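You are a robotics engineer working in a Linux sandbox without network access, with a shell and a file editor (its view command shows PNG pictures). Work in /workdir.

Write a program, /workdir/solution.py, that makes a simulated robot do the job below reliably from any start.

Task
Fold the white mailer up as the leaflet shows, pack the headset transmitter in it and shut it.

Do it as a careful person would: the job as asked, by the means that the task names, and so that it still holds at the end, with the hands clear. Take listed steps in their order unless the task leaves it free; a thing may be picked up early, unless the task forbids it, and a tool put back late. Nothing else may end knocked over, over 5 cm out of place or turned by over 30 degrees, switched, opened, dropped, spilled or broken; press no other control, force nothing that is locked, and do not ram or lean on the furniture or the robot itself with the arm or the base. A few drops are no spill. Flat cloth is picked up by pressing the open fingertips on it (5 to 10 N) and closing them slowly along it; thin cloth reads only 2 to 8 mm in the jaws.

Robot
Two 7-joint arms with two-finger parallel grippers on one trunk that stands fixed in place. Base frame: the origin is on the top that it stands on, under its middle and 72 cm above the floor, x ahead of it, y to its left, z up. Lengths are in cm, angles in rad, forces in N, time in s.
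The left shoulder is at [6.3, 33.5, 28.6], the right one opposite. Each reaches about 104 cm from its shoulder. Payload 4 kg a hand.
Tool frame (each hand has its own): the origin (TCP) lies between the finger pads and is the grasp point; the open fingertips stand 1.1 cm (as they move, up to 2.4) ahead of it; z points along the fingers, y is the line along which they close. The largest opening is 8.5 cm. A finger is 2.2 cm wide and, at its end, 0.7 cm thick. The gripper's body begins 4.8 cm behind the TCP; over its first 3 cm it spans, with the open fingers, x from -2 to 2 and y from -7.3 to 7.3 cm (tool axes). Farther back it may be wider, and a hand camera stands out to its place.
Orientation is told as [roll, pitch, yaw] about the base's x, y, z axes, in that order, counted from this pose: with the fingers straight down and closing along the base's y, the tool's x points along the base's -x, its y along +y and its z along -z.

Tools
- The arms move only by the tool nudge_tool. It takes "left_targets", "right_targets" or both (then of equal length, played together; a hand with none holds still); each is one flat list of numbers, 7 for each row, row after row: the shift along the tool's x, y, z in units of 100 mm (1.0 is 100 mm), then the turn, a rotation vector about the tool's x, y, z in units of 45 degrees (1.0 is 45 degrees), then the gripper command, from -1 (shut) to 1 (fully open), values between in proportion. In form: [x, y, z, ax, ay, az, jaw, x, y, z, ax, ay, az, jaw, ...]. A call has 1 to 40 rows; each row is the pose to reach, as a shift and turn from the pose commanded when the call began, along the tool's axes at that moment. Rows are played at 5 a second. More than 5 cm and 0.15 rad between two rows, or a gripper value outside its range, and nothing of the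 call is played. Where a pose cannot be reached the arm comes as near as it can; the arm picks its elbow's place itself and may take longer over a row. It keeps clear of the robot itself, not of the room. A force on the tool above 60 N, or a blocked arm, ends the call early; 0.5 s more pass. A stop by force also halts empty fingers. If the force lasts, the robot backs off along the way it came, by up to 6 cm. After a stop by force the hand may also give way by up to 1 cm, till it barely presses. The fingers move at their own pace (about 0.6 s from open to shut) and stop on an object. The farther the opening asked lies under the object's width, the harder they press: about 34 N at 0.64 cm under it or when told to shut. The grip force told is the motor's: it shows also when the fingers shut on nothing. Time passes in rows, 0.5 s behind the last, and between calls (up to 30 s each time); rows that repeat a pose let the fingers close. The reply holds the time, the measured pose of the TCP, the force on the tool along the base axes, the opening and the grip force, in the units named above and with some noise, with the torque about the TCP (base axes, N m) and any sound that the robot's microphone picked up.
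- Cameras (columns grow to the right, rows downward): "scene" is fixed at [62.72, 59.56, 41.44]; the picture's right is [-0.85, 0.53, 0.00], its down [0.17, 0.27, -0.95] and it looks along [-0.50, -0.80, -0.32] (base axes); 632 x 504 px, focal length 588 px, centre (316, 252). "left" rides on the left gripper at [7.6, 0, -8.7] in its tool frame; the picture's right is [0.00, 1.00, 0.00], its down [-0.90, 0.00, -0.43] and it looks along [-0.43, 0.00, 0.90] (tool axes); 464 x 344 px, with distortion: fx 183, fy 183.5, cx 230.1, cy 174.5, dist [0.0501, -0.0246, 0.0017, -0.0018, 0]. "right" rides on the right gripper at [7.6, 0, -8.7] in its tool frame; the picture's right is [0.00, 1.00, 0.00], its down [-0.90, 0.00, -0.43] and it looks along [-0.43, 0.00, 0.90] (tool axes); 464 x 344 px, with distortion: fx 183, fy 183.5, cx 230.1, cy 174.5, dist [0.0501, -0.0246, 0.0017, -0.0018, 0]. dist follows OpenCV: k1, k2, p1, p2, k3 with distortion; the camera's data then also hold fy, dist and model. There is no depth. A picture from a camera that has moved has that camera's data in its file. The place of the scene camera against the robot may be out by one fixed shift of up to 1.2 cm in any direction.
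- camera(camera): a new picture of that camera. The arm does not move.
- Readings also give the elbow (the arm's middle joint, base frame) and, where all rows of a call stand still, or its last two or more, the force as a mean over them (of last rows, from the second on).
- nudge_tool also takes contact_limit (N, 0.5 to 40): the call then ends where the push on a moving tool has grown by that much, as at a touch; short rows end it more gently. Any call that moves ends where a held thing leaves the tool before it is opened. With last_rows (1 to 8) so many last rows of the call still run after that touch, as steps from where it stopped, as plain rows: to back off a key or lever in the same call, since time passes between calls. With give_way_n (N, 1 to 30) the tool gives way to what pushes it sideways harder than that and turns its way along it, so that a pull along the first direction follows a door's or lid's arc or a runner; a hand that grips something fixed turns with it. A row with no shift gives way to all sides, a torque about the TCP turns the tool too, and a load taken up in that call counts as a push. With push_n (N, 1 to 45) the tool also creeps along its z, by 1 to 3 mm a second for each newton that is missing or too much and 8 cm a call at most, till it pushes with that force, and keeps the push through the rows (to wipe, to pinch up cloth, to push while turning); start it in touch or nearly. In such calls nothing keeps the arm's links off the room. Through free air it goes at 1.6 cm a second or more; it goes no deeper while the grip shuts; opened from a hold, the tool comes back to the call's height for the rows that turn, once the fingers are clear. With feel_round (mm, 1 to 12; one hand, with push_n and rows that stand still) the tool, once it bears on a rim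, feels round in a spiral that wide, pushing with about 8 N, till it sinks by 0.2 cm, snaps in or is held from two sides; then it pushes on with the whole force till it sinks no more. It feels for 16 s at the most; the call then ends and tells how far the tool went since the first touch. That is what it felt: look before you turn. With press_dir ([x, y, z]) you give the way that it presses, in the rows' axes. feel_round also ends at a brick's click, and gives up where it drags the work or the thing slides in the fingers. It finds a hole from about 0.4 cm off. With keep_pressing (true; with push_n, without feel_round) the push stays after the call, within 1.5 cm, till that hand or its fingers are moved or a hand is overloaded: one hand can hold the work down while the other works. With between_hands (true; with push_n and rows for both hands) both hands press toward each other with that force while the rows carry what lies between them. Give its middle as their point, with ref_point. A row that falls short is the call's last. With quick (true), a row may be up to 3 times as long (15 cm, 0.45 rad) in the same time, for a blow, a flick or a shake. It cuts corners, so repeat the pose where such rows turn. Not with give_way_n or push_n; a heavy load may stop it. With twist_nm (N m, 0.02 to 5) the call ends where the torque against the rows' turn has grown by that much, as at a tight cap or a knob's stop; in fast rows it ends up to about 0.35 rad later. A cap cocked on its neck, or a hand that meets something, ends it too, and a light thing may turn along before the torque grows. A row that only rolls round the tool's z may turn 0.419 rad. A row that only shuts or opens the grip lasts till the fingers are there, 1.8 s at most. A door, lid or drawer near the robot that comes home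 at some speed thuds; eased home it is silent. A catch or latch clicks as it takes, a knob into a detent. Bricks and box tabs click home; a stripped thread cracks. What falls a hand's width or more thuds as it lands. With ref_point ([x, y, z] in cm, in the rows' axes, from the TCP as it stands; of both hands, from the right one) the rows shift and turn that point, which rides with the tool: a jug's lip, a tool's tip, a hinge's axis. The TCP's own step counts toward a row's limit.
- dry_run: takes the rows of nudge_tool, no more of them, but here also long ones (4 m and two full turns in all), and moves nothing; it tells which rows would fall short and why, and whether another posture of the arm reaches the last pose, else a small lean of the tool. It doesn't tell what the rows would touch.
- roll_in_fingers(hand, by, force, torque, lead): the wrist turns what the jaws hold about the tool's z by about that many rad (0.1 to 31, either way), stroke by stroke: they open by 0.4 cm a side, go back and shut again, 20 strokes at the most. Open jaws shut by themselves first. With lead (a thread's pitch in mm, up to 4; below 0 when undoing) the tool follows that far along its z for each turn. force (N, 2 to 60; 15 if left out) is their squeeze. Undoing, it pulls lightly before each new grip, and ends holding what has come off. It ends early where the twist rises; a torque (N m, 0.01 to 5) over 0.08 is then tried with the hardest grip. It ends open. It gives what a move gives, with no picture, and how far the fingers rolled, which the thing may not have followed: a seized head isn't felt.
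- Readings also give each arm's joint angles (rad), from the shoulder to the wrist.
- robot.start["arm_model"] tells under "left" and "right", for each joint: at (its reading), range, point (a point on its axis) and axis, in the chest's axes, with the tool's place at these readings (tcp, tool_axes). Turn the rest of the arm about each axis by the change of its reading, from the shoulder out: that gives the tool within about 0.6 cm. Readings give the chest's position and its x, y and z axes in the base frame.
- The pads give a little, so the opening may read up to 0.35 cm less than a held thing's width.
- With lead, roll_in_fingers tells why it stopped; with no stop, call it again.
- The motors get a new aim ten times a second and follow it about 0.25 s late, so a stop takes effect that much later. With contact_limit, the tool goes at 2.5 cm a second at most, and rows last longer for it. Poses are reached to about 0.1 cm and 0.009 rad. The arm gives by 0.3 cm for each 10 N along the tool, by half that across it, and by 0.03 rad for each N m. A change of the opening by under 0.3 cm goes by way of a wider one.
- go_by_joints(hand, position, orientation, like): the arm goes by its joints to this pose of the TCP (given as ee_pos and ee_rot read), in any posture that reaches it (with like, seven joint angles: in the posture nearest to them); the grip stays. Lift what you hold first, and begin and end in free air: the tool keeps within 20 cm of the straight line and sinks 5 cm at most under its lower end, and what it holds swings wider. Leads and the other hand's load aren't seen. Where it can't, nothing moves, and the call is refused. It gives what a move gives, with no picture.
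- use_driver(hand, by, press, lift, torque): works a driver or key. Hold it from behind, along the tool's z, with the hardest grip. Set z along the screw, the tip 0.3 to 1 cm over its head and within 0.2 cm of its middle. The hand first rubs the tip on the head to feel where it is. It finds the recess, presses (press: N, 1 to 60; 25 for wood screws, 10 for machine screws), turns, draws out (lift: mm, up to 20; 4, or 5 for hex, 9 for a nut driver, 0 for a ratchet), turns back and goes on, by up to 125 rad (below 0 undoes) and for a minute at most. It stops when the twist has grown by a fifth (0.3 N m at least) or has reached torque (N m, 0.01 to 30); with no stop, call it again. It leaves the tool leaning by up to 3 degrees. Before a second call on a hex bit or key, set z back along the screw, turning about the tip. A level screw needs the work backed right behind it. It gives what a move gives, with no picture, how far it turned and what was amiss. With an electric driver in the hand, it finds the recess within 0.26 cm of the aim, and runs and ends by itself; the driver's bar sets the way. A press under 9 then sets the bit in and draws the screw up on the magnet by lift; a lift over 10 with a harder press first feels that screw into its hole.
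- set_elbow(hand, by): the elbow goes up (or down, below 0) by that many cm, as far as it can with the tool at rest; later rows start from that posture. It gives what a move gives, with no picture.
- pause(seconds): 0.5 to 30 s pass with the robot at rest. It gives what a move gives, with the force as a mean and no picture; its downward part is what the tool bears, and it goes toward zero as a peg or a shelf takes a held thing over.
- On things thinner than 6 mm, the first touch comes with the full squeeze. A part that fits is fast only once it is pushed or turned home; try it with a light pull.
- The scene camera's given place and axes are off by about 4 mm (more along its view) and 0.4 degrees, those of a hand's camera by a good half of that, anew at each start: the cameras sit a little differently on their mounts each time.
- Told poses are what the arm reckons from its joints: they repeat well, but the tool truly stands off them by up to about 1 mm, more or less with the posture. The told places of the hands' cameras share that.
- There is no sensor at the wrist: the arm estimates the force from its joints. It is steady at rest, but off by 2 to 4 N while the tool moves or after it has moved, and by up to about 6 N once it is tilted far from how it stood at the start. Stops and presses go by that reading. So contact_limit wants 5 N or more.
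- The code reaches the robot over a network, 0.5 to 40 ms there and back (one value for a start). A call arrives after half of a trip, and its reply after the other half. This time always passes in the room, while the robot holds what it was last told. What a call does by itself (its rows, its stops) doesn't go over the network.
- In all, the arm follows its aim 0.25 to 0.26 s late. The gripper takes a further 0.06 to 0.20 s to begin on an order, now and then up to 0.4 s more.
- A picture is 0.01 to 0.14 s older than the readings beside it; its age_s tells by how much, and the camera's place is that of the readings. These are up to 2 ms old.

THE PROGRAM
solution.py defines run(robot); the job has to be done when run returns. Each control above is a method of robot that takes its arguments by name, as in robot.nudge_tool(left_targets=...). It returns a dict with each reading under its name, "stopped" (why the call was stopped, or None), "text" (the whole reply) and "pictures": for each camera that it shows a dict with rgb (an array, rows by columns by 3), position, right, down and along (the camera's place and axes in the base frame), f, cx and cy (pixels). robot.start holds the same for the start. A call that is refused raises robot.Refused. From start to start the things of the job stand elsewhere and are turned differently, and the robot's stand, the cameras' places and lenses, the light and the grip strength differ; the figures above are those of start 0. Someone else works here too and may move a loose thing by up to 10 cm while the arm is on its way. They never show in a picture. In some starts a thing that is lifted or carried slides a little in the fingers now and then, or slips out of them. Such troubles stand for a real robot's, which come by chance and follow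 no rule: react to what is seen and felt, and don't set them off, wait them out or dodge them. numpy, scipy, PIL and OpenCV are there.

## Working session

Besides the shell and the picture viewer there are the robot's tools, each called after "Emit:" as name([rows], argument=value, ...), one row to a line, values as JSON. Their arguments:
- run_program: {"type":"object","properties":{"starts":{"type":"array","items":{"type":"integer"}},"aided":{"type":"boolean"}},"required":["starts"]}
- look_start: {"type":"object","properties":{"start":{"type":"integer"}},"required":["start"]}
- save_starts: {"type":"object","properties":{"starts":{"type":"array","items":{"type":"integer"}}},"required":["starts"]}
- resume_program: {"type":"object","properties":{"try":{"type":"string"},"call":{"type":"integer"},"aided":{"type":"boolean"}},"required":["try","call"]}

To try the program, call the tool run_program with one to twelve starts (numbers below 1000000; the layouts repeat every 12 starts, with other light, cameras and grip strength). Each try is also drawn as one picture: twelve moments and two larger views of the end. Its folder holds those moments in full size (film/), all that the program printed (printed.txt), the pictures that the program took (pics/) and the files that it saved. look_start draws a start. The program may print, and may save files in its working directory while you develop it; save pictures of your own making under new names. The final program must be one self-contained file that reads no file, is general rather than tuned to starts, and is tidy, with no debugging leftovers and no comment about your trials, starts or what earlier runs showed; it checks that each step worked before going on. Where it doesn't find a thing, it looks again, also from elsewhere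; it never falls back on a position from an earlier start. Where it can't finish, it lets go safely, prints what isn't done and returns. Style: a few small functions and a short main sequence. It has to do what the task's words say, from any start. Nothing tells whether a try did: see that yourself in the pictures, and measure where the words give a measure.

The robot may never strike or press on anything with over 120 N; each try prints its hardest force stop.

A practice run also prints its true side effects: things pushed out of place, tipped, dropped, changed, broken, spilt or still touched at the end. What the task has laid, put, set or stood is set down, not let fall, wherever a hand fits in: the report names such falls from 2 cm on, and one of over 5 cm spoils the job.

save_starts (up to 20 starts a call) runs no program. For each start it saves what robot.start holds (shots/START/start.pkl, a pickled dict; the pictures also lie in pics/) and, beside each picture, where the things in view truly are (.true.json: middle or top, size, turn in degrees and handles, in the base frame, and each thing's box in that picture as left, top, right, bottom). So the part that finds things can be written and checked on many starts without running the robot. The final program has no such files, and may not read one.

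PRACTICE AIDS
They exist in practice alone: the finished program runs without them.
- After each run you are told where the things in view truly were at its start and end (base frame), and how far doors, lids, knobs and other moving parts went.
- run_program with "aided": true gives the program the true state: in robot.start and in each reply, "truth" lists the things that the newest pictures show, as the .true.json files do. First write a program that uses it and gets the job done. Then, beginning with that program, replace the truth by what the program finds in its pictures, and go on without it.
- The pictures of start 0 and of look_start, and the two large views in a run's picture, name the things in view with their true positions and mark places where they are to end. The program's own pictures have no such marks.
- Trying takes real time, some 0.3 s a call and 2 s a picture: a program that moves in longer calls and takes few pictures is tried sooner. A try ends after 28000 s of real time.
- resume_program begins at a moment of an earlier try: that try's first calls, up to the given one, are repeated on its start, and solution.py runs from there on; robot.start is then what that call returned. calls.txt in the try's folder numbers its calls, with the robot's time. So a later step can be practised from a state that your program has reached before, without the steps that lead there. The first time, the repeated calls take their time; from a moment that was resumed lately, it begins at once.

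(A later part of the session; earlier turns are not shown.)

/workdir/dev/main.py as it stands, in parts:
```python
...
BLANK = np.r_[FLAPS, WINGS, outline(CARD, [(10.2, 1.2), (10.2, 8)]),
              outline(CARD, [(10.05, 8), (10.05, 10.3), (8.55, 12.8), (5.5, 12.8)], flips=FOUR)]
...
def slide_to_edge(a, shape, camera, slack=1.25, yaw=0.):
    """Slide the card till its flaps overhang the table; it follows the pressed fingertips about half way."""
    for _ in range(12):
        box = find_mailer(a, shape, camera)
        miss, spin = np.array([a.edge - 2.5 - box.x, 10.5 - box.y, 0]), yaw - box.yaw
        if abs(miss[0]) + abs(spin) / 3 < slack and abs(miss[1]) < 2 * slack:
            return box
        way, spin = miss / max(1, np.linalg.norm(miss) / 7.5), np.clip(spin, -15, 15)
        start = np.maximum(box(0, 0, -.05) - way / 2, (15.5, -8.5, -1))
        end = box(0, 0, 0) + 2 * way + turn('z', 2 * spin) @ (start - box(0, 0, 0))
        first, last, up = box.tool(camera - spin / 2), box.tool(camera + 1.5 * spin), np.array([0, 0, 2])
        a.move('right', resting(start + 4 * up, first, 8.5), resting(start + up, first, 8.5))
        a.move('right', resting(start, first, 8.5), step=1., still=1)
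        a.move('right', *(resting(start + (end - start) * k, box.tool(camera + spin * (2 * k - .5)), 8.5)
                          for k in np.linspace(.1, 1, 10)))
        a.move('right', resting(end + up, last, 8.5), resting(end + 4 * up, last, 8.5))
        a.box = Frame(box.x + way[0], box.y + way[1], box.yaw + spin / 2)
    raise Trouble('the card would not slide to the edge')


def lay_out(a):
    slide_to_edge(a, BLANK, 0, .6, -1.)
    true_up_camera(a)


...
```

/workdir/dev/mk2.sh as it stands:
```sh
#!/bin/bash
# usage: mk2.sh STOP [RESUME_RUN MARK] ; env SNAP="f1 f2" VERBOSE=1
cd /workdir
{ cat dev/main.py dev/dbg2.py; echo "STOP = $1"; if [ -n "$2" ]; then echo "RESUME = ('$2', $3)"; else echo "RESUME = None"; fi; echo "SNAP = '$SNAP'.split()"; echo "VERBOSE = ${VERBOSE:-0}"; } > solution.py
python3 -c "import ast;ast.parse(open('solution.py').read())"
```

Emit:
run_program(starts=[2,6,7], aided=true)

```text
start 2: the program ran to its end; ended at 70 s after 41 calls; force stops 0; side effects: none; picture: runs/027_start2/film.png
truly, at the start (base frame, cm): white mailer middle [14.5, -3.6, 0.2], turned 67.0 degrees; headset transmitter middle [17.6, -33.8, 1.2], turned -89.0 degrees; white mailer inside top [14.2, -3.5, 0.3], turned 67.0 degrees; white mailer left front ear middle [17.7, -16.1, 0.2], turned to -0.0 degrees (shut 90.0, open 0.0); white mailer left inner wall middle [8.2, -19.0, 0.2], turned to 0.0 degrees (shut 90.0, open 0.0); white mailer left wall top middle [9.2, -16.4, 0.2], turned to 0.0 degrees (shut 90.0, open 0.0); white mailer left outer wall middle [10.4, -13.7, 0.2], turned to -0.0 degrees (shut 90.0, open 0.0); white mailer front wall middle [21.7, -6.6, 0.2], turned to 0.0 degrees (shut 90.0, open 0.0);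 white mailer right front ear middle [25.6, 2.9, 0.2], turned to -0.0 degrees (shut 90.0, open 0.0)
truly, at the end (base frame, cm): white mailer middle [28.9, 10.6, 0.2], turned 89.0 degrees; headset transmitter middle [17.6, -33.8, 1.2], turned -89.0 degrees; white mailer inside top [28.5, 10.6, 0.3], turned 89.0 degrees; white mailer back wall middle [21.1, 10.7, 0.2], turned to 0.0 degrees (shut 90.0, open 0.0); white mailer front wall middle [36.7, 10.5, 0.2], turned to 0.1 degrees (shut 90.0, open 0.0); white mailer left outer wall middle [28.7, -0.3, 0.2], turned to 0.1 degrees (shut 90.0, open 0.0); white mailer right outer wall middle [29.1, 21.5, 0.2], turned to 0.2 degrees (shut 90.0, open 0.0); white mailer right inner wall middle [29.2, 27.2, 0.2], turned to 0.0 degrees (shut 90.0, open 0.0); white mailer right front ear middle [36.7, 20.7, 0.2], turned to 0.4 degrees (shut 90.0, open 0.0); white mailer left back ear middle [21.1, 0.5, 0.2], turned to 0.7 degrees (shut 90.0, open 0.0); white mailer right back ear middle [21.4, 21.0, 0.2], turned to 0.4 degrees (shut 90.0, open 0.0); white mailer right wall top middle [29.1, 24.4, 0.2], turned to -0.0 degrees (shut 90.0, open 0.0); white mailer left front ear middle [36.4, 0.2, 0.2], turned to 0.0 degrees (shut 90.0, open 0.0); white mailer left wall top middle [28.7, -3.2, 0.2], turned to 0.0 degrees (shut 90.0, open 0.0); white mailer lid middle [13.5, 10.8, 0.2], turned to 0.0 degrees (shut 90.0, open 0.0); white mailer left inner wall middle [28.6, -6.0, 0.2], turned to 0.0 degrees (shut 90.0, open 0.0)
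truly, parts that move: white mailer left front ear turns from 90 (shut) to 0 (open) degrees: -0 at the start, -0 to -0 on the way, 0 at the end; white mailer left inner wall turns from 90 (shut) to 0 (open) degrees: 0 at the start, 0 to 0 on the way, 0 at the end; white mailer left wall top turns from 90 (shut) to 0 (open) degrees: 0 at the start, 0 to 0 on the way, 0 at the end; white mailer left outer wall turns from 90 (shut) to 0 (open) degrees: -0 at the start, -0 to 0.3 on the way, 0.1 at the end; white mailer front wall turns from 90 (shut) to 0 (open) degrees: 0 at the start, 0 to 0.1 on the way, 0.1 at the end; white mailer right front ear turns from 90 (shut) to 0 (open) degrees: -0 at the start, -0 to 0.4 on the way, 0.4 at the end; white mailer right inner wall turns from 90 (shut) to 0 (open) degrees: 0 at the start, 0 to 0 on the way, 0 at the end; white mailer right wall top turns from 90 (shut) to 0 (open) degrees: 0 at the start, -0.1 to 0 on the way, -0 at the end

start 6: the program ran to its end; ended at 79 s after 47 calls; force stops 0; side effects: none; picture: runs/027_start6/film.png
truly, at the start (base frame, cm): white mailer middle [13.2, 0.2, 0.2], turned 85.0 degrees; headset transmitter middle [17.8, -25.1, 1.2], turned 36.0 degrees; white mailer inside top [12.8, 0.2, 0.3], turned 85.0 degrees; white mailer left front ear middle [19.9, -10.7, 0.2], turned to -0.0 degrees (shut 90.0, open 0.0); white mailer left inner wall middle [11.7, -16.3, 0.2], turned to 0.0 degrees (shut 90.0, open 0.0); white mailer left wall top middle [12.0, -13.5, 0.2], turned to 0.0 degrees (shut 90.0, open 0.0); white mailer left outer wall middle [12.2, -10.6, 0.2], turned to -0.0 degrees (shut 90.0, open 0.0)
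truly, at the end (base frame, cm): white mailer middle [29.2, 10.4, 0.2], turned 91.0 degrees; headset transmitter middle [17.8, -25.1, 1.2], turned 36.0 degrees; white mailer inside top [28.8, 10.4, 0.3], turned 91.0 degrees; white mailer back wall middle [21.3, 10.3, 0.2], turned to 0.0 degrees (shut 90.0, open 0.0); white mailer front wall middle [36.9, 10.5, 0.2], turned to 0.2 degrees (shut 90.0, open 0.0); white mailer right outer wall middle [29.0, 21.3, 0.2], turned to 0.1 degrees (shut 90.0, open 0.0); white mailer left outer wall middle [29.3, -0.5, 0.2], turned to 0.4 degrees (shut 90.0, open 0.0); white mailer right inner wall middle [29.0, 27.0, 0.2], turned to 0.0 degrees (shut 90.0, open 0.0); white mailer right front ear middle [36.7, 20.7, 0.2], turned to 0.6 degrees (shut 90.0, open 0.0); white mailer right back ear middle [21.4, 20.6, 0.2], turned to 0.4 degrees (shut 90.0, open 0.0); white mailer left back ear middle [21.6, 0.0, 0.2], turned to 0.7 degrees (shut 90.0, open 0.0); white mailer right wall top middle [29.0, 24.2, 0.2], turned to -0.0 degrees (shut 90.0, open 0.0); white mailer left front ear middle [36.9, 0.2, 0.2], turned to 0.5 degrees (shut 90.0, open 0.0); white mailer left wall top middle [29.3, -3.4, 0.2], turned to 0.0 degrees (shut 90.0, open 0.0); white mailer lid middle [13.7, 10.2, 0.2], turned to 0.0 degrees (shut 90.0, open 0.0); white mailer left inner wall middle [29.3, -6.2, 0.2], turned to -0.0 degrees (shut 90.0, open 0.0)
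truly, parts that move: white mailer left front ear turns from 90 (shut) to 0 (open) degrees: -0 at the start, -0 to 0.5 on the way, 0.5 at the end; white mailer left inner wall turns from 90 (shut) to 0 (open) degrees: 0 at the start, 0 to 0 on the way, -0 at the end; white mailer left wall top turns from 90 (shut) to 0 (open) degrees: 0 at the start, 0 to 0 on the way, 0 at the end; white mailer left outer wall turns from 90 (shut) to 0 (open) degrees: -0 at the start, -0 to 0.4 on the way, 0.4 at the end; white mailer right front ear turns from 90 (shut) to 0 (open) degrees: -0 at the start, -0 to 0.6 on the way, 0.6 at the end; white mailer right inner wall turns from 90 (shut) to 0 (open) degrees: 0 at the start, 0 to 0 on the way, 0 at the end; white mailer right wall top turns from 90 (shut) to 0 (open) degrees: 0 at the start, 0 to 0 on the way, -0 at the end; white mailer right outer wall turns from 90 (shut) to 0 (open) degrees: -0 at the start, -0 to 0.1 on the way, 0.1 at the end

start 7: the program ran to its end; ended at 68 s after 41 calls; force stops 0; side effects: none; picture: runs/027_start7/film.png
truly, at the start (base frame, cm): white mailer middle [16.4, -8.0, 0.2], turned 83.0 degrees; headset transmitter middle [-0.4, -22.9, 1.2], turned 37.0 degrees; white mailer inside top [16.0, -7.9, 0.3], turned 83.0 degrees; white mailer right front ear middle [25.3, 1.3, 0.2], turned to -0.0 degrees (shut 90.0, open 0.0); white mailer front wall middle [24.2, -8.9, 0.2], turned to 0.0 degrees (shut 90.0, open 0.0); white mailer left inner wall middle [14.5, -24.5, 0.2], turned to 0.0 degrees (shut 90.0, open 0.0); white mailer right outer wall middle [17.7, 2.9, 0.2], turned to -0.0 degrees (shut 90.0, open 0.0); white mailer left wall top middle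 [14.8, -21.7, 0.2], turned to 0.0 degrees (shut 90.0, open 0.0); white mailer left front ear middle [22.9, -19.1, 0.2], turned to -0.0 degrees (shut 90.0, open 0.0); white mailer right wall top middle [18.0, 5.7, 0.2], turned to 0.0 degrees (shut 90.0, open 0.0); white mailer left outer wall middle [15.2, -18.8, 0.2], turned to -0.0 degrees (shut 90.0, open 0.0); white mailer right inner wall middle [18.4, 8.5, 0.2], turned to 0.0 degrees (shut 90.0, open 0.0); white mailer left back ear middle [7.6, -17.3, 0.2], turned to 0.0 degrees (shut 90.0, open 0.0); white mailer right back ear middle [10.0, 3.1, 0.2], turned to 0.0 degrees (shut 90.0, open 0.0); white mailer back wall middle [8.7, -7.1, 0.2], turned to -0.0 degrees (shut 90.0, open 0.0); white mailer left lid wing middle [0.0, -15.1, 0.2], turned to 0.0 degrees (shut 90.0, open 0.0)
truly, at the end (base frame, cm): white mailer middle [24.2, 10.5, 0.2], turned 90.0 degrees; white mailer inside top [23.8, 10.5, 0.3], turned 90.0 degrees; white mailer back wall middle [16.4, 10.5, 0.2], turned to 0.0 degrees (shut 90.0, open 0.0); white mailer front wall middle [32.0, 10.6, 0.2], turned to 0.3 degrees (shut 90.0, open 0.0); white mailer right outer wall middle [24.1, 21.4, 0.2], turned to 0.2 degrees (shut 90.0, open 0.0); white mailer left outer wall middle [24.2, -0.4, 0.2], turned to 0.2 degrees (shut 90.0, open 0.0); white mailer right back ear middle [16.5, 20.8, 0.2], turned to 0.6 degrees (shut 90.0, open 0.0); white mailer left back ear middle [16.6, 0.2, 0.2], turned to 0.5 degrees (shut 90.0, open 0.0); white mailer right front ear middle [31.8, 20.8, 0.2], turned to 0.6 degrees (shut 90.0, open 0.0); white mailer left front ear middle [31.9, 0.3, 0.2], turned to 0.3 degrees (shut 90.0, open 0.0); white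 mailer right wall top middle [24.1, 24.3, 0.2], turned to 0.2 degrees (shut 90.0, open 0.0); white mailer left wall top middle [24.3, -3.3, 0.2], turned to 0.0 degrees (shut 90.0, open 0.0); white mailer lid middle [8.7, 10.4, 0.2], turned to 0.0 degrees (shut 90.0, open 0.0); white mailer right inner wall middle [24.1, 27.1, 0.2], turned to 0.1 degrees (shut 90.0, open 0.0); white mailer left inner wall middle [24.3, -6.1, 0.2], turned to -0.0 degrees (shut 90.0, open 0.0); white mailer right lid wing middle [8.6, 19.5, 0.2], turned to 0.2 degrees (shut 90.0, open 0.0)
truly, parts that move: white mailer right front ear turns from 90 (shut) to 0 (open) degrees: -0 at the start, -0 to 0.6 on the way, 0.6 at the end; white mailer front wall turns from 90 (shut) to 0 (open) degrees: 0 at the start, 0 to 0.3 on the way, 0.3 at the end; white mailer left inner wall turns from 90 (shut) to 0 (open) degrees: 0 at the start, 0 to 0 on the way, -0 at the end; white mailer right outer wall turns from 90 (shut) to 0 (open) degrees: -0 at the start, -0 to 0.2 on the way, 0.2 at the end; white mailer left wall top turns from 90 (shut) to 0 (open) degrees: 0 at the start, 0 to 0 on the way, 0 at the end; white mailer left front ear turns from 90 (shut) to 0 (open) degrees: -0 at the start, -0 to 0.3 on the way, 0.3 at the end; white mailer right wall top turns from 90 (shut) to 0 (open) degrees: 0 at the start, 0 to 0.3 on the way, 0.2 at the end; white mailer left outer wall turns from 90 (shut) to 0 (open) degrees: -0 at the start, -0 to 0.3 on the way, 0.2 at the end
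```

```bash
cd /workdir; for s in 2 6 7; do echo "--- $s"; cut -c1-170 runs/027_start$s/log.txt; done
```

```text
--- 2
=== mark 0 find the table call 0 t 0.0 shift [0. 0. 0.] 15:47:15
[1] see TABLE_CORNER 31.75 -47.79 -0.1 q=0.98  | M=[14.5,-3.6,0.2]/67/0 T=[17.6,-33.8,1.2]/-89/0
[2] go_by_joints | 
   done | 
=== mark 1 lay out the blank call 4 t 8.9 shift [0. 0. 0.] 15:47:30
[5] go_by_joints | 
[7] see BLANK 14.75 -3.89 -22.4 q=0.78 err 0.23 -0.25 0.1 | 
[9] see BLANK 14.72 -3.81 -22.5 q=0.80 err 0.20 -0.17 -0.0 | 
[11] slide_to_edge:338 r lag[0.   0.02 0.31] F10 g8.55 q4=2.40 | 
[12] slide_to_edge:339 r lag[-0.09 -0.02  0.29] F12 g8.61 q4=1.89 | LBE=1 M=[22.4,1.2,0.2]/86/0
[15] see BLANK 22.63 1.05 -3.7 q=0.82 err 0.19 -0.17 0.3 | 
[17] slide_to_edge:338 r lag[0.05 0.09 0.32] F10 g8.55 q4=2.20 | 
[18] slide_to_edge:339 r lag[-0.05 -0.01  0.29] F10 g8.61 q4=1.69 | M=[28.2,7.9,0.2]/94/0
[21] see BLANK 28.44 7.73 3.5 q=0.84 err 0.22 -0.15 0.0 | 
[23] slide_to_edge:338 r lag[0.   0.08 0.3 ] F5 g8.55 q4=1.84 | 
[24] slide_to_edge:339 r lag[ 0.04 -0.05  0.31] F7 g8.61 q4=1.63 | M=[29.3,11.3,0.2]/91/0
[27] see BLANK 29.52 11.18 0.8 q=0.83 err 0.24 -0.16 0.1 | 
[29] slide_to_edge:338 r lag[0.02 0.06 0.34] F6 g8.55 q4=1.64 | 
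[30] slide_to_edge:339 r lag[0.11 0.18 0.33] F7 g8.55 q4=1.70 | M=[28.9,10.7,0.2]/89/0
[31] slide_to_edge:341 r lag[ 0.03 -0.03  0.04] F2 g8.53 q4=1.66 | M=[28.9,10.6,0.2]/89/0
[33] see BLANK 29.14 10.42 -0.9 q=0.84 err 0.26 -0.18 0.2 | 
[35] see BLANK 29.14 10.42 -0.9 q=0.84 err 0.26 -0.18 0.2 | 
[36] see FLAPS 29.07 10.50 -0.8 q=0.81 err 0.19 -0.10 0.3 | 
[37] go_by_joints | 
[39] see BLANK 28.99 10.71 -0.9 q=0.89 err 0.11 0.11 0.2 | 
[40] see FLAPS 28.99 10.63 -0.9 q=0.83 err 0.11 0.03 0.2 | 
   done | 
=== mark 2 crease the back wall call 41 t 69.1 shift [-0.04 -0.06 -0.  ] 15:49:37
--- 6
=== mark 0 find the table call 0 t 0.0 shift [0. 0. 0.] 15:47:17
[1] see TABLE_CORNER 31.63 -42.77 -0.1 q=0.99  | M=[13.2,0.2,0.2]/85/0 T=[17.8,-25.1,1.2]/36/0
[2] go_by_joints | 
   done | 
=== mark 1 lay out the blank call 4 t 9.0 shift [0. 0. 0.] 15:47:32
[5] go_by_joints | 
[7] see BLANK 13.23 0.33 -5.3 q=0.82 err -0.01 0.13 -0.2 | 
[9] see BLANK 13.23 0.33 -5.3 q=0.93 err -0.01 0.13 -0.2 | 
[11] slide_to_edge:338 r lag[ 0.03 -0.01  0.3 ] F9 g8.55 q4=2.25 | 
[12] slide_to_edge:339 r lag[-0.08  0.03  0.29] F10 g8.55 q4=1.82 | LBE=1 M=[22.2,4.0,0.2]/96/0 RFE=1
[13] slide_to_edge:341 r lag[ 0.01 -0.02  0.05] F1 g8.51 q4=1.78 | M=[22.2,4.0,0.2]/95/0
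[15] see BLANK 22.19 4.12 5.6 q=0.93 err -0.03 0.12 -0.0 | 
[17] slide_to_edge:338 r lag[0.05 0.02 0.3 ] F9 g8.55 q4=2.11 | 
[18] slide_to_edge:339 r lag[-0.04  0.1   0.29] F8 g8.55 q4=1.60 | M=[28.9,9.6,0.2]/94/0
[21] see BLANK 28.85 9.75 3.7 q=0.97 err -0.05 0.15 0.2 | 
[23] slide_to_edge:338 r lag[0.05 0.04 0.29] F8 g8.55 q4=1.73 | 
[24] slide_to_edge:339 r lag[ 0.1  -0.02  0.27] F7 g8.58 q4=1.67 | M=[29.2,10.4,0.2]/91/0
[27] see BLANK 29.09 10.50 0.9 q=0.96 err -0.07 0.10 0.2 | 
[29] slide_to_edge:338 r lag[-0.01  0.05  0.3 ] F9 g8.55 q4=1.69 | 
[30] slide_to_edge:339 r lag[0.02 0.06 0.29] F7 g8.55 q4=1.69 | 
[33] see BLANK 29.09 10.50 0.8 q=0.96 err -0.09 0.10 0.1 | 
[35] slide_to_edge:338 r lag[-0.01  0.04  0.3 ] F9 g8.55 q4=1.69 | 
[36] slide_to_edge:339 r lag[0.04 0.04 0.3 ] F7 g8.55 q4=1.69 | 
[39] see BLANK 29.09 10.50 0.6 q=0.95 err -0.09 0.12 -0.1 | 
[41] see BLANK 29.13 10.50 0.7 q=0.94 err -0.05 0.12 0.0 | 
[42] see FLAPS 29.09 10.50 0.8 q=0.92 err -0.09 0.12 0.2 | 
[43] go_by_joints | 
[45] see BLANK 29.02 10.35 0.7 q=0.95 err -0.16 -0.03 0.0 | 
[46] see FLAPS 28.98 10.35 0.7 q=0.89 err -0.20 -0.03 0.0 | 
   done | 
=== mark 2 crease the back wall call 47 t 78.5 shift [-0.06  0.07  0.  ] 15:49:54
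--- 7
=== mark 0 find the table call 0 t 0.0 shift [0. 0. 0.] 15:47:14
[1] see TABLE_CORNER 26.67 -42.81 -0.1 q=0.91  | M=[16.4,-8.0,0.2]/83/0 T=[-0.4,-22.9,1.2]/37/0
[2] go_by_joints | 
   done | 
=== mark 1 lay out the blank call 4 t 8.1 shift [0. 0. 0.] 15:47:29
[5] go_by_joints | 
[7] see BLANK 16.40 -7.79 -6.7 q=0.86 err -0.04 0.19 0.2 | 
[9] see BLANK 16.40 -7.83 -6.7 q=0.89 err -0.04 0.15 0.2 | 
[11] slide_to_edge:338 r lag[-0.05 -0.05  0.29] F9 g8.57 q4=2.46 | 
[12] slide_to_edge:339 r lag[-0.07 -0.08  0.28] F8 g8.57 q4=1.97 | M=[20.9,-0.2,0.2]/93/0 RFE=1
[15] see BLANK 20.82 -0.03 3.4 q=0.88 err -0.08 0.17 0.1 | 
[17] slide_to_edge:338 r lag[ 0.04 -0.03  0.29] F9 g8.57 q4=2.26 | 
[18] slide_to_edge:339 r lag[ 0.02 -0.06  0.25] F9 g8.61 q4=1.75 | M=[23.4,8.4,0.2]/95/0 RBE=1
[21] see BLANK 23.34 8.51 5.1 q=0.91 err -0.08 0.11 -0.1 | 
[23] slide_to_edge:338 r lag[0.   0.01 0.28] F8 g8.57 q4=1.88 | 
[24] slide_to_edge:339 r lag[-0.04 -0.04  0.26] F6 g8.61 q4=1.72 | M=[24.4,10.7,0.2]/91/0
[27] see BLANK 24.32 10.86 0.8 q=0.90 err -0.04 0.12 -0.4 | 
[29] slide_to_edge:338 r lag[-0.03 -0.02  0.28] F6 g8.57 q4=1.75 | M=[24.4,10.8,0.2]/91/0
[30] slide_to_edge:339 r lag[0.04 0.09 0.26] F5 g8.57 q4=1.78 | M=[24.2,10.6,0.2]/90/0
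[31] slide_to_edge:341 r lag[-0.06 -0.02  0.08] F1 g8.51 q4=1.73 | M=[24.2,10.5,0.2]/90/0
[33] see BLANK 24.14 10.69 0.2 q=0.90 err -0.02 0.15 -0.2 | 
[35] see BLANK 24.14 10.65 0.4 q=0.90 err -0.02 0.11 -0.1 | 
[36] see FLAPS 24.14 10.65 0.4 q=0.86 err -0.02 0.11 -0.1 | 
[37] go_by_joints | 
[39] see BLANK 23.99 10.40 0.2 q=0.90 err -0.17 -0.14 -0.2 | 
[40] see FLAPS 23.99 10.40 0.2 q=0.86 err -0.17 -0.14 -0.2 | 
   done | 
=== mark 2 crease the back wall call 41 t 67.4 shift [-0.08  0.12 -0.  ] 15:49:37
```

```bash
cd /workdir && python3 - <<'E'
s=open('dev/main.py').read()
s=s.replace("way, spin = miss / max(1, np.linalg.norm(miss) / 7.5), np.clip(spin, -15, 15)","way, spin = miss / max(1, np.linalg.norm(miss) / 7.5), np.clip(spin + np.clip(spin, -1.2, 1.2), -15, 15)")
s=s.replace("slide_to_edge(a, BLANK, 0, .6, -1.)","slide_to_edge(a, BLANK, 0, .75, -1.)")
open('dev/main.py','w').write(s)
E
dev/mk2.sh 12
```

```text
(no output)
```

Emit:
run_program(starts=[1,7,11], aided=true)

```text
start 1: the program ran to its end; ended at 417 s after 217 calls; force stops 0; side effects: none; picture: runs/028_start1/film.png
truly, at the start (base frame, cm): white mailer middle [17.0, 0.8, 0.2], turned 96.0 degrees; headset transmitter middle [17.5, -33.5, 1.2], turned -142.0 degrees; white mailer inside top [16.6, 0.7, 0.3], turned 96.0 degrees; white mailer front wall middle [24.7, 1.7, 0.2], turned to 0.0 degrees (shut 90.0, open 0.0); white mailer left front ear middle [25.7, -8.6, 0.2], turned to -0.0 degrees (shut 90.0, open 0.0); white mailer right front ear middle [23.4, 11.8, 0.2], turned to -0.0 degrees (shut 90.0, open 0.0); white mailer left outer wall middle [18.2, -10.0, 0.2], turned to -0.0 degrees (shut 90.0, open 0.0); white mailer left wall top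 middle [18.5, -12.9, 0.2], turned to 0.0 degrees (shut 90.0, open 0.0); white mailer left inner wall middle [18.8, -15.7, 0.2], turned to 0.0 degrees (shut 90.0, open 0.0); white mailer right outer wall middle [15.7, 11.6, 0.2], turned to -0.0 degrees (shut 90.0, open 0.0); white mailer right wall top middle [15.4, 14.5, 0.2], turned to 0.0 degrees (shut 90.0, open 0.0); white mailer back wall middle [9.2, -0.1, 0.2], turned to -0.0 degrees (shut 90.0, open 0.0); white mailer left back ear middle [10.5, -10.3, 0.2], turned to 0.0 degrees (shut 90.0, open 0.0); white mailer right inner wall middle [15.1, 17.3, 0.2], turned to 0.0 degrees (shut 90.0, open 0.0); white mailer right back ear middle [8.2, 10.1, 0.2], turned to 0.0 degrees (shut 90.0, open 0.0); white mailer lid middle [1.6, -0.9, 0.2], turned to -0.0 degrees (shut 90.0, open 0.0)
truly, at the end (base frame, cm): white mailer middle [28.3, 15.4, 0.2], turned 92.0 degrees; headset transmitter middle [17.5, -33.5, 1.2], turned -142.0 degrees; white mailer inside top [27.9, 15.4, 0.3], turned 92.0 degrees; white mailer tuck flap middle [22.2, 15.2, 17.6], turned to -0.0 degrees (shut 90.0, open 0.0); white mailer left lid wing middle [22.9, 6.1, 10.4], turned to 1.0 degrees (shut 90.0, open 0.0); white mailer right front ear middle [34.1, 25.7, 2.6], turned to -24.7 degrees (shut 90.0, open 0.0); white mailer right lid wing middle [22.2, 24.2, 10.4], turned to 0.3 degrees (shut 90.0, open 0.0); white mailer left wall top middle [28.6, 7.4, 5.2], turned to 92.7 degrees (shut 90.0, open 0.0); white mailer lid middle [22.6, 15.2, 10.3], turned to -0.2 degrees (shut 90.0, open 0.0); white mailer right inner wall middle [27.7, 32.0, 0.2], turned to 0.5 degrees (shut 90.0, open 0.0); white mailer right wall top middle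 [27.8, 29.2, 0.2], turned to -0.4 degrees (shut 90.0, open 0.0); white mailer right outer wall middle [27.9, 26.3, 0.2], turned to 0.4 degrees (shut 90.0, open 0.0); white mailer left outer wall middle [28.6, 7.0, 2.7], turned to 89.4 degrees (shut 90.0, open 0.0); white mailer left front ear middle [31.6, 7.5, 2.6], turned to 89.4 degrees (shut 90.0, open 0.0); white mailer left inner wall middle [28.6, 7.8, 2.7], turned to 86.5 degrees (shut 90.0, open 0.0); white mailer front wall middle [33.6, 15.6, 2.7], turned to 89.4 degrees (shut 90.0, open 0.0)
truly, parts that move: white mailer front wall turns from 90 (shut) to 0 (open) degrees: 0 at the start, 0 to 151.7 on the way, 89.4 at the end; white mailer left front ear turns from 90 (shut) to 0 (open) degrees: -0 at the start, -48.6 to 162.7 on the way, 89.4 at the end; white mailer right front ear turns from 90 (shut) to 0 (open) degrees: -0 at the start, -48.6 to 0.4 on the way, -24.7 at the end; white mailer left outer wall turns from 90 (shut) to 0 (open) degrees: -0 at the start, -0 to 90.6 on the way, 89.4 at the end; white mailer left wall top turns from 90 (shut) to 0 (open) degrees: 0 at the start, 0 to 99.3 on the way, 92.7 at the end; white mailer left inner wall turns from 90 (shut) to 0 (open) degrees: 0 at the start, 0 to 109.9 on the way, 86.5 at the end; white mailer right outer wall turns from 90 (shut) to 0 (open) degrees: -0 at the start, -0 to 1.5 on the way, 0.4 at the end; white mailer right wall top turns from 90 (shut) to 0 (open) degrees: 0 at the start, -0.6 to 0 on the way, -0.4 at the end
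Could not fold the right side: the side flap did not roll right over
Could not fold the right side: the side flap did not roll right over
Could not fold the right side: the side flap did not roll right over
GAVE UP

start 7: the program ran to its end; ended at 330 s after 173 calls; force stops 0; side effects: none; picture: runs/028_start7/film.png
truly, at the start (base frame, cm): white mailer middle [16.4, -8.0, 0.2], turned 83.0 degrees; headset transmitter middle [-0.4, -22.9, 1.2], turned 37.0 degrees; white mailer inside top [16.0, -7.9, 0.3], turned 83.0 degrees; white mailer right front ear middle [25.3, 1.3, 0.2], turned to -0.0 degrees (shut 90.0, open 0.0); white mailer front wall middle [24.2, -8.9, 0.2], turned to 0.0 degrees (shut 90.0, open 0.0); white mailer left inner wall middle [14.5, -24.5, 0.2], turned to 0.0 degrees (shut 90.0, open 0.0); white mailer right outer wall middle [17.7, 2.9, 0.2], turned to -0.0 degrees (shut 90.0, open 0.0); white mailer left wall top middle [14.8, -21.7, 0.2], turned to 0.0 degrees (shut 90.0, open 0.0); white mailer left front ear middle [22.9, -19.1, 0.2], turned to -0.0 degrees (shut 90.0, open 0.0); white mailer right wall top middle [18.0, 5.7, 0.2], turned to 0.0 degrees (shut 90.0, open 0.0); white mailer left outer wall middle [15.2, -18.8, 0.2], turned to -0.0 degrees (shut 90.0, open 0.0); white mailer right inner wall middle [18.4, 8.5, 0.2], turned to 0.0 degrees (shut 90.0, open 0.0); white mailer left back ear middle [7.6, -17.3, 0.2], turned to 0.0 degrees (shut 90.0, open 0.0); white mailer right back ear middle [10.0, 3.1, 0.2], turned to 0.0 degrees (shut 90.0, open 0.0); white mailer back wall middle [8.7, -7.1, 0.2], turned to -0.0 degrees (shut 90.0, open 0.0); white mailer left lid wing middle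 [0.0, -15.1, 0.2], turned to 0.0 degrees (shut 90.0, open 0.0)
truly, at the end (base frame, cm): white mailer middle [24.6, 10.9, 0.2], turned 88.0 degrees; headset transmitter middle [-0.4, -22.9, 1.2], turned 37.0 degrees; white mailer inside top [24.2, 10.9, 0.3], turned 88.0 degrees; white mailer tuck flap middle [19.4, 11.0, 17.6], turned to 0.9 degrees (shut 90.0, open 0.0); white mailer left lid wing middle [19.0, 2.0, 10.5], turned to 0.4 degrees (shut 90.0, open 0.0); white mailer lid middle [19.3, 11.0, 10.4], turned to 1.4 degrees (shut 90.0, open 0.0); white mailer left wall top middle [24.3, 2.8, 5.3], turned to 88.5 degrees (shut 90.0, open 0.0); white mailer right front ear middle [31.1, 20.7, 2.6], turned to -26.9 degrees (shut 90.0, open 0.0); white mailer left inner wall middle [24.3, 3.2, 2.8], turned to 91.9 degrees (shut 90.0, open 0.0); white mailer left outer wall middle [24.3, 2.5, 2.7], turned to 89.5 degrees (shut 90.0, open 0.0); white mailer left front ear middle [27.3, 2.8, 2.6], turned to 89.5 degrees (shut 90.0, open 0.0); white mailer right lid wing middle [19.6, 20.0, 10.5], turned to 1.0 degrees (shut 90.0, open 0.0); white mailer front wall middle [29.8, 10.7, 2.7], turned to 90.1 degrees (shut 90.0, open 0.0); white mailer right inner wall middle [25.1, 27.5, 0.2], turned to 0.5 degrees (shut 90.0, open 0.0); white mailer right wall top middle [25.0, 24.6, 0.2], turned to -0.6 degrees (shut 90.0, open 0.0); white mailer back wall middle [19.3, 11.0, 2.7], turned to 89.2 degrees (shut 90.0, open 0.0)
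truly, parts that move: white mailer right front ear turns from 90 (shut) to 0 (open) degrees: -0 at the start, -51.8 to 0.5 on the way, -26.9 at the end; white mailer front wall turns from 90 (shut) to 0 (open) degrees: 0 at the start, 0 to 152.6 on the way, 90.1 at the end; white mailer left inner wall turns from 90 (shut) to 0 (open) degrees: 0 at the start, 0 to 110.8 on the way, 91.9 at the end; white mailer right outer wall turns from 90 (shut) to 0 (open) degrees: -0 at the start, -0.1 to 1 on the way, 0.3 at the end; white mailer left wall top turns from 90 (shut) to 0 (open) degrees: 0 at the start, 0 to 99.3 on the way, 88.5 at the end; white mailer left front ear turns from 90 (shut) to 0 (open) degrees: -0 at the start, -51.8 to 161.5 on the way, 89.5 at the end; white mailer right wall top turns from 90 (shut) to 0 (open) degrees: 0 at the start, -0.7 to 0.2 on the way, -0.6 at the end; white mailer left outer wall turns from 90 (shut) to 0 (open) degrees: -0 at the start, -0 to 90.6 on the way, 89.5 at the end
Could not fold the left side: an ear is stuck
Could not fold the left side: an ear is stuck
Could not fold the left side: an ear is stuck
GAVE UP

start 11: the program ran to its end; ended at 350 s after 244 calls; force stops 0; side effects: none; picture: runs/028_start11/film.png
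truly, at the start (base frame, cm): white mailer middle [18.1, -4.2, 0.2], turned 117.0 degrees; headset transmitter middle [16.3, -29.8, 1.2], turned 178.0 degrees; white mailer inside top [17.7, -4.4, 0.3], turned 117.0 degrees; white mailer left front ear middle [29.6, -9.8, 0.2], turned to -0.0 degrees (shut 90.0, open 0.0); white mailer front wall middle [25.0, -0.6, 0.2], turned to 0.0 degrees (shut 90.0, open 0.0); white mailer left outer wall middle [23.1, -13.9, 0.2], turned to -0.0 degrees (shut 90.0, open 0.0); white mailer left wall top middle [24.4, -16.4, 0.2], turned to 0.0 degrees (shut 90.0, open 0.0); white mailer left inner wall middle [25.7, -19.0, 0.2], turned to 0.0 degrees (shut 90.0, open 0.0); white mailer right front ear middle [20.2, 8.5, 0.2], turned to -0.0 degrees (shut 90.0, open 0.0); white mailer left back ear middle [15.9, -16.8, 0.2], turned to 0.0 degrees (shut 90.0, open 0.0); white mailer back wall middle [11.1, -7.7, 0.2], turned to -0.0 degrees (shut 90.0, open 0.0); white mailer right outer wall middle [13.1, 5.5, 0.2], turned to -0.0 degrees (shut 90.0, open 0.0); white mailer left lid wing middle [8.4, -19.3, 0.2], turned to 0.0 degrees (shut 90.0, open 0.0); white mailer right wall top middle [11.8, 8.1, 0.2], turned to 0.0 degrees (shut 90.0, open 0.0); white mailer right inner wall middle [10.5, 10.6, 0.2], turned to 0.0 degrees (shut 90.0, open 0.0); white mailer right back ear middle [6.6, 1.5, 0.2], turned to 0.0 degrees (shut 90.0, open 0.0)
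truly, at the end (base frame, cm): white mailer middle [28.3, 10.7, 0.2], turned 97.0 degrees; headset transmitter middle [16.3, -29.8, 1.2], turned 178.0 degrees; white mailer inside top [27.9, 10.7, 0.3], turned 97.0 degrees; white mailer right front ear middle [34.6, 21.9, 0.2], turned to 0.0 degrees (shut 90.0, open 0.0); white mailer right inner wall middle [26.2, 27.2, 0.2], turned to -0.0 degrees (shut 90.0, open 0.0); white mailer right wall top middle [26.5, 24.4, 0.2], turned to -0.0 degrees (shut 90.0, open 0.0); white mailer right outer wall middle [26.9, 21.5, 0.2], turned to 0.1 degrees (shut 90.0, open 0.0); white mailer front wall middle [36.0, 11.7, 0.2], turned to 0.2 degrees (shut 90.0, open 0.0); white mailer back wall middle [20.5, 9.7, 0.2], turned to -0.0 degrees (shut 90.0, open 0.0); white mailer left outer wall middle [29.6, -0.1, 0.2], turned to 0.1 degrees (shut 90.0, open 0.0); white mailer left front ear middle [37.1, 1.5, 0.2], turned to 0.0 degrees (shut 90.0, open 0.0); white mailer right back ear middle [19.4, 19.9, 0.2], turned to 0.0 degrees (shut 90.0, open 0.0); white mailer left back ear middle [21.9, -0.4, 0.2], turned to 0.4 degrees (shut 90.0, open 0.0); white mailer left wall top middle [30.0, -3.0, 0.2], turned to -0.0 degrees (shut 90.0, open 0.0); cap electrode middle [16.8, 41.8, 1.8], turned 90.0 degrees; white mailer lid middle [12.9, 8.8, 0.2], turned to 0.0 degrees (shut 90.0, open 0.0)
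truly, parts that move: white mailer left front ear turns from 90 (shut) to 0 (open) degrees: -0 at the start, -0 to -0 on the way, 0 at the end; white mailer front wall turns from 90 (shut) to 0 (open) degrees: 0 at the start, 0 to 0.3 on the way, 0.2 at the end; white mailer left outer wall turns from 90 (shut) to 0 (open) degrees: -0 at the start, -0 to 0.2 on the way, 0.1 at the end; white mailer left wall top turns from 90 (shut) to 0 (open) degrees: 0 at the start, 0 to 0 on the way, -0 at the end; white mailer left inner wall turns from 90 (shut) to 0 (open) degrees: 0 at the start, 0 to 0 on the way, -0 at the end; white mailer right front ear turns from 90 (shut) to 0 (open) degrees: -0 at the start, -0 to -0 on the way, 0 at the end; white mailer left back ear turns from 90 (shut) to 0 (open) degrees: 0 at the start, 0 to 0.4 on the way, 0.4 at the end; white mailer back wall turns from 90 (shut) to 0 (open) degrees: -0 at the start, -0 to 0.1 on the way, -0 at the end
Could not lay out the blank: the card would not slide to the edge
Could not lay out the blank: the card would not slide to the edge
Could not lay out the blank: the card would not slide to the edge
GAVE UP
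```

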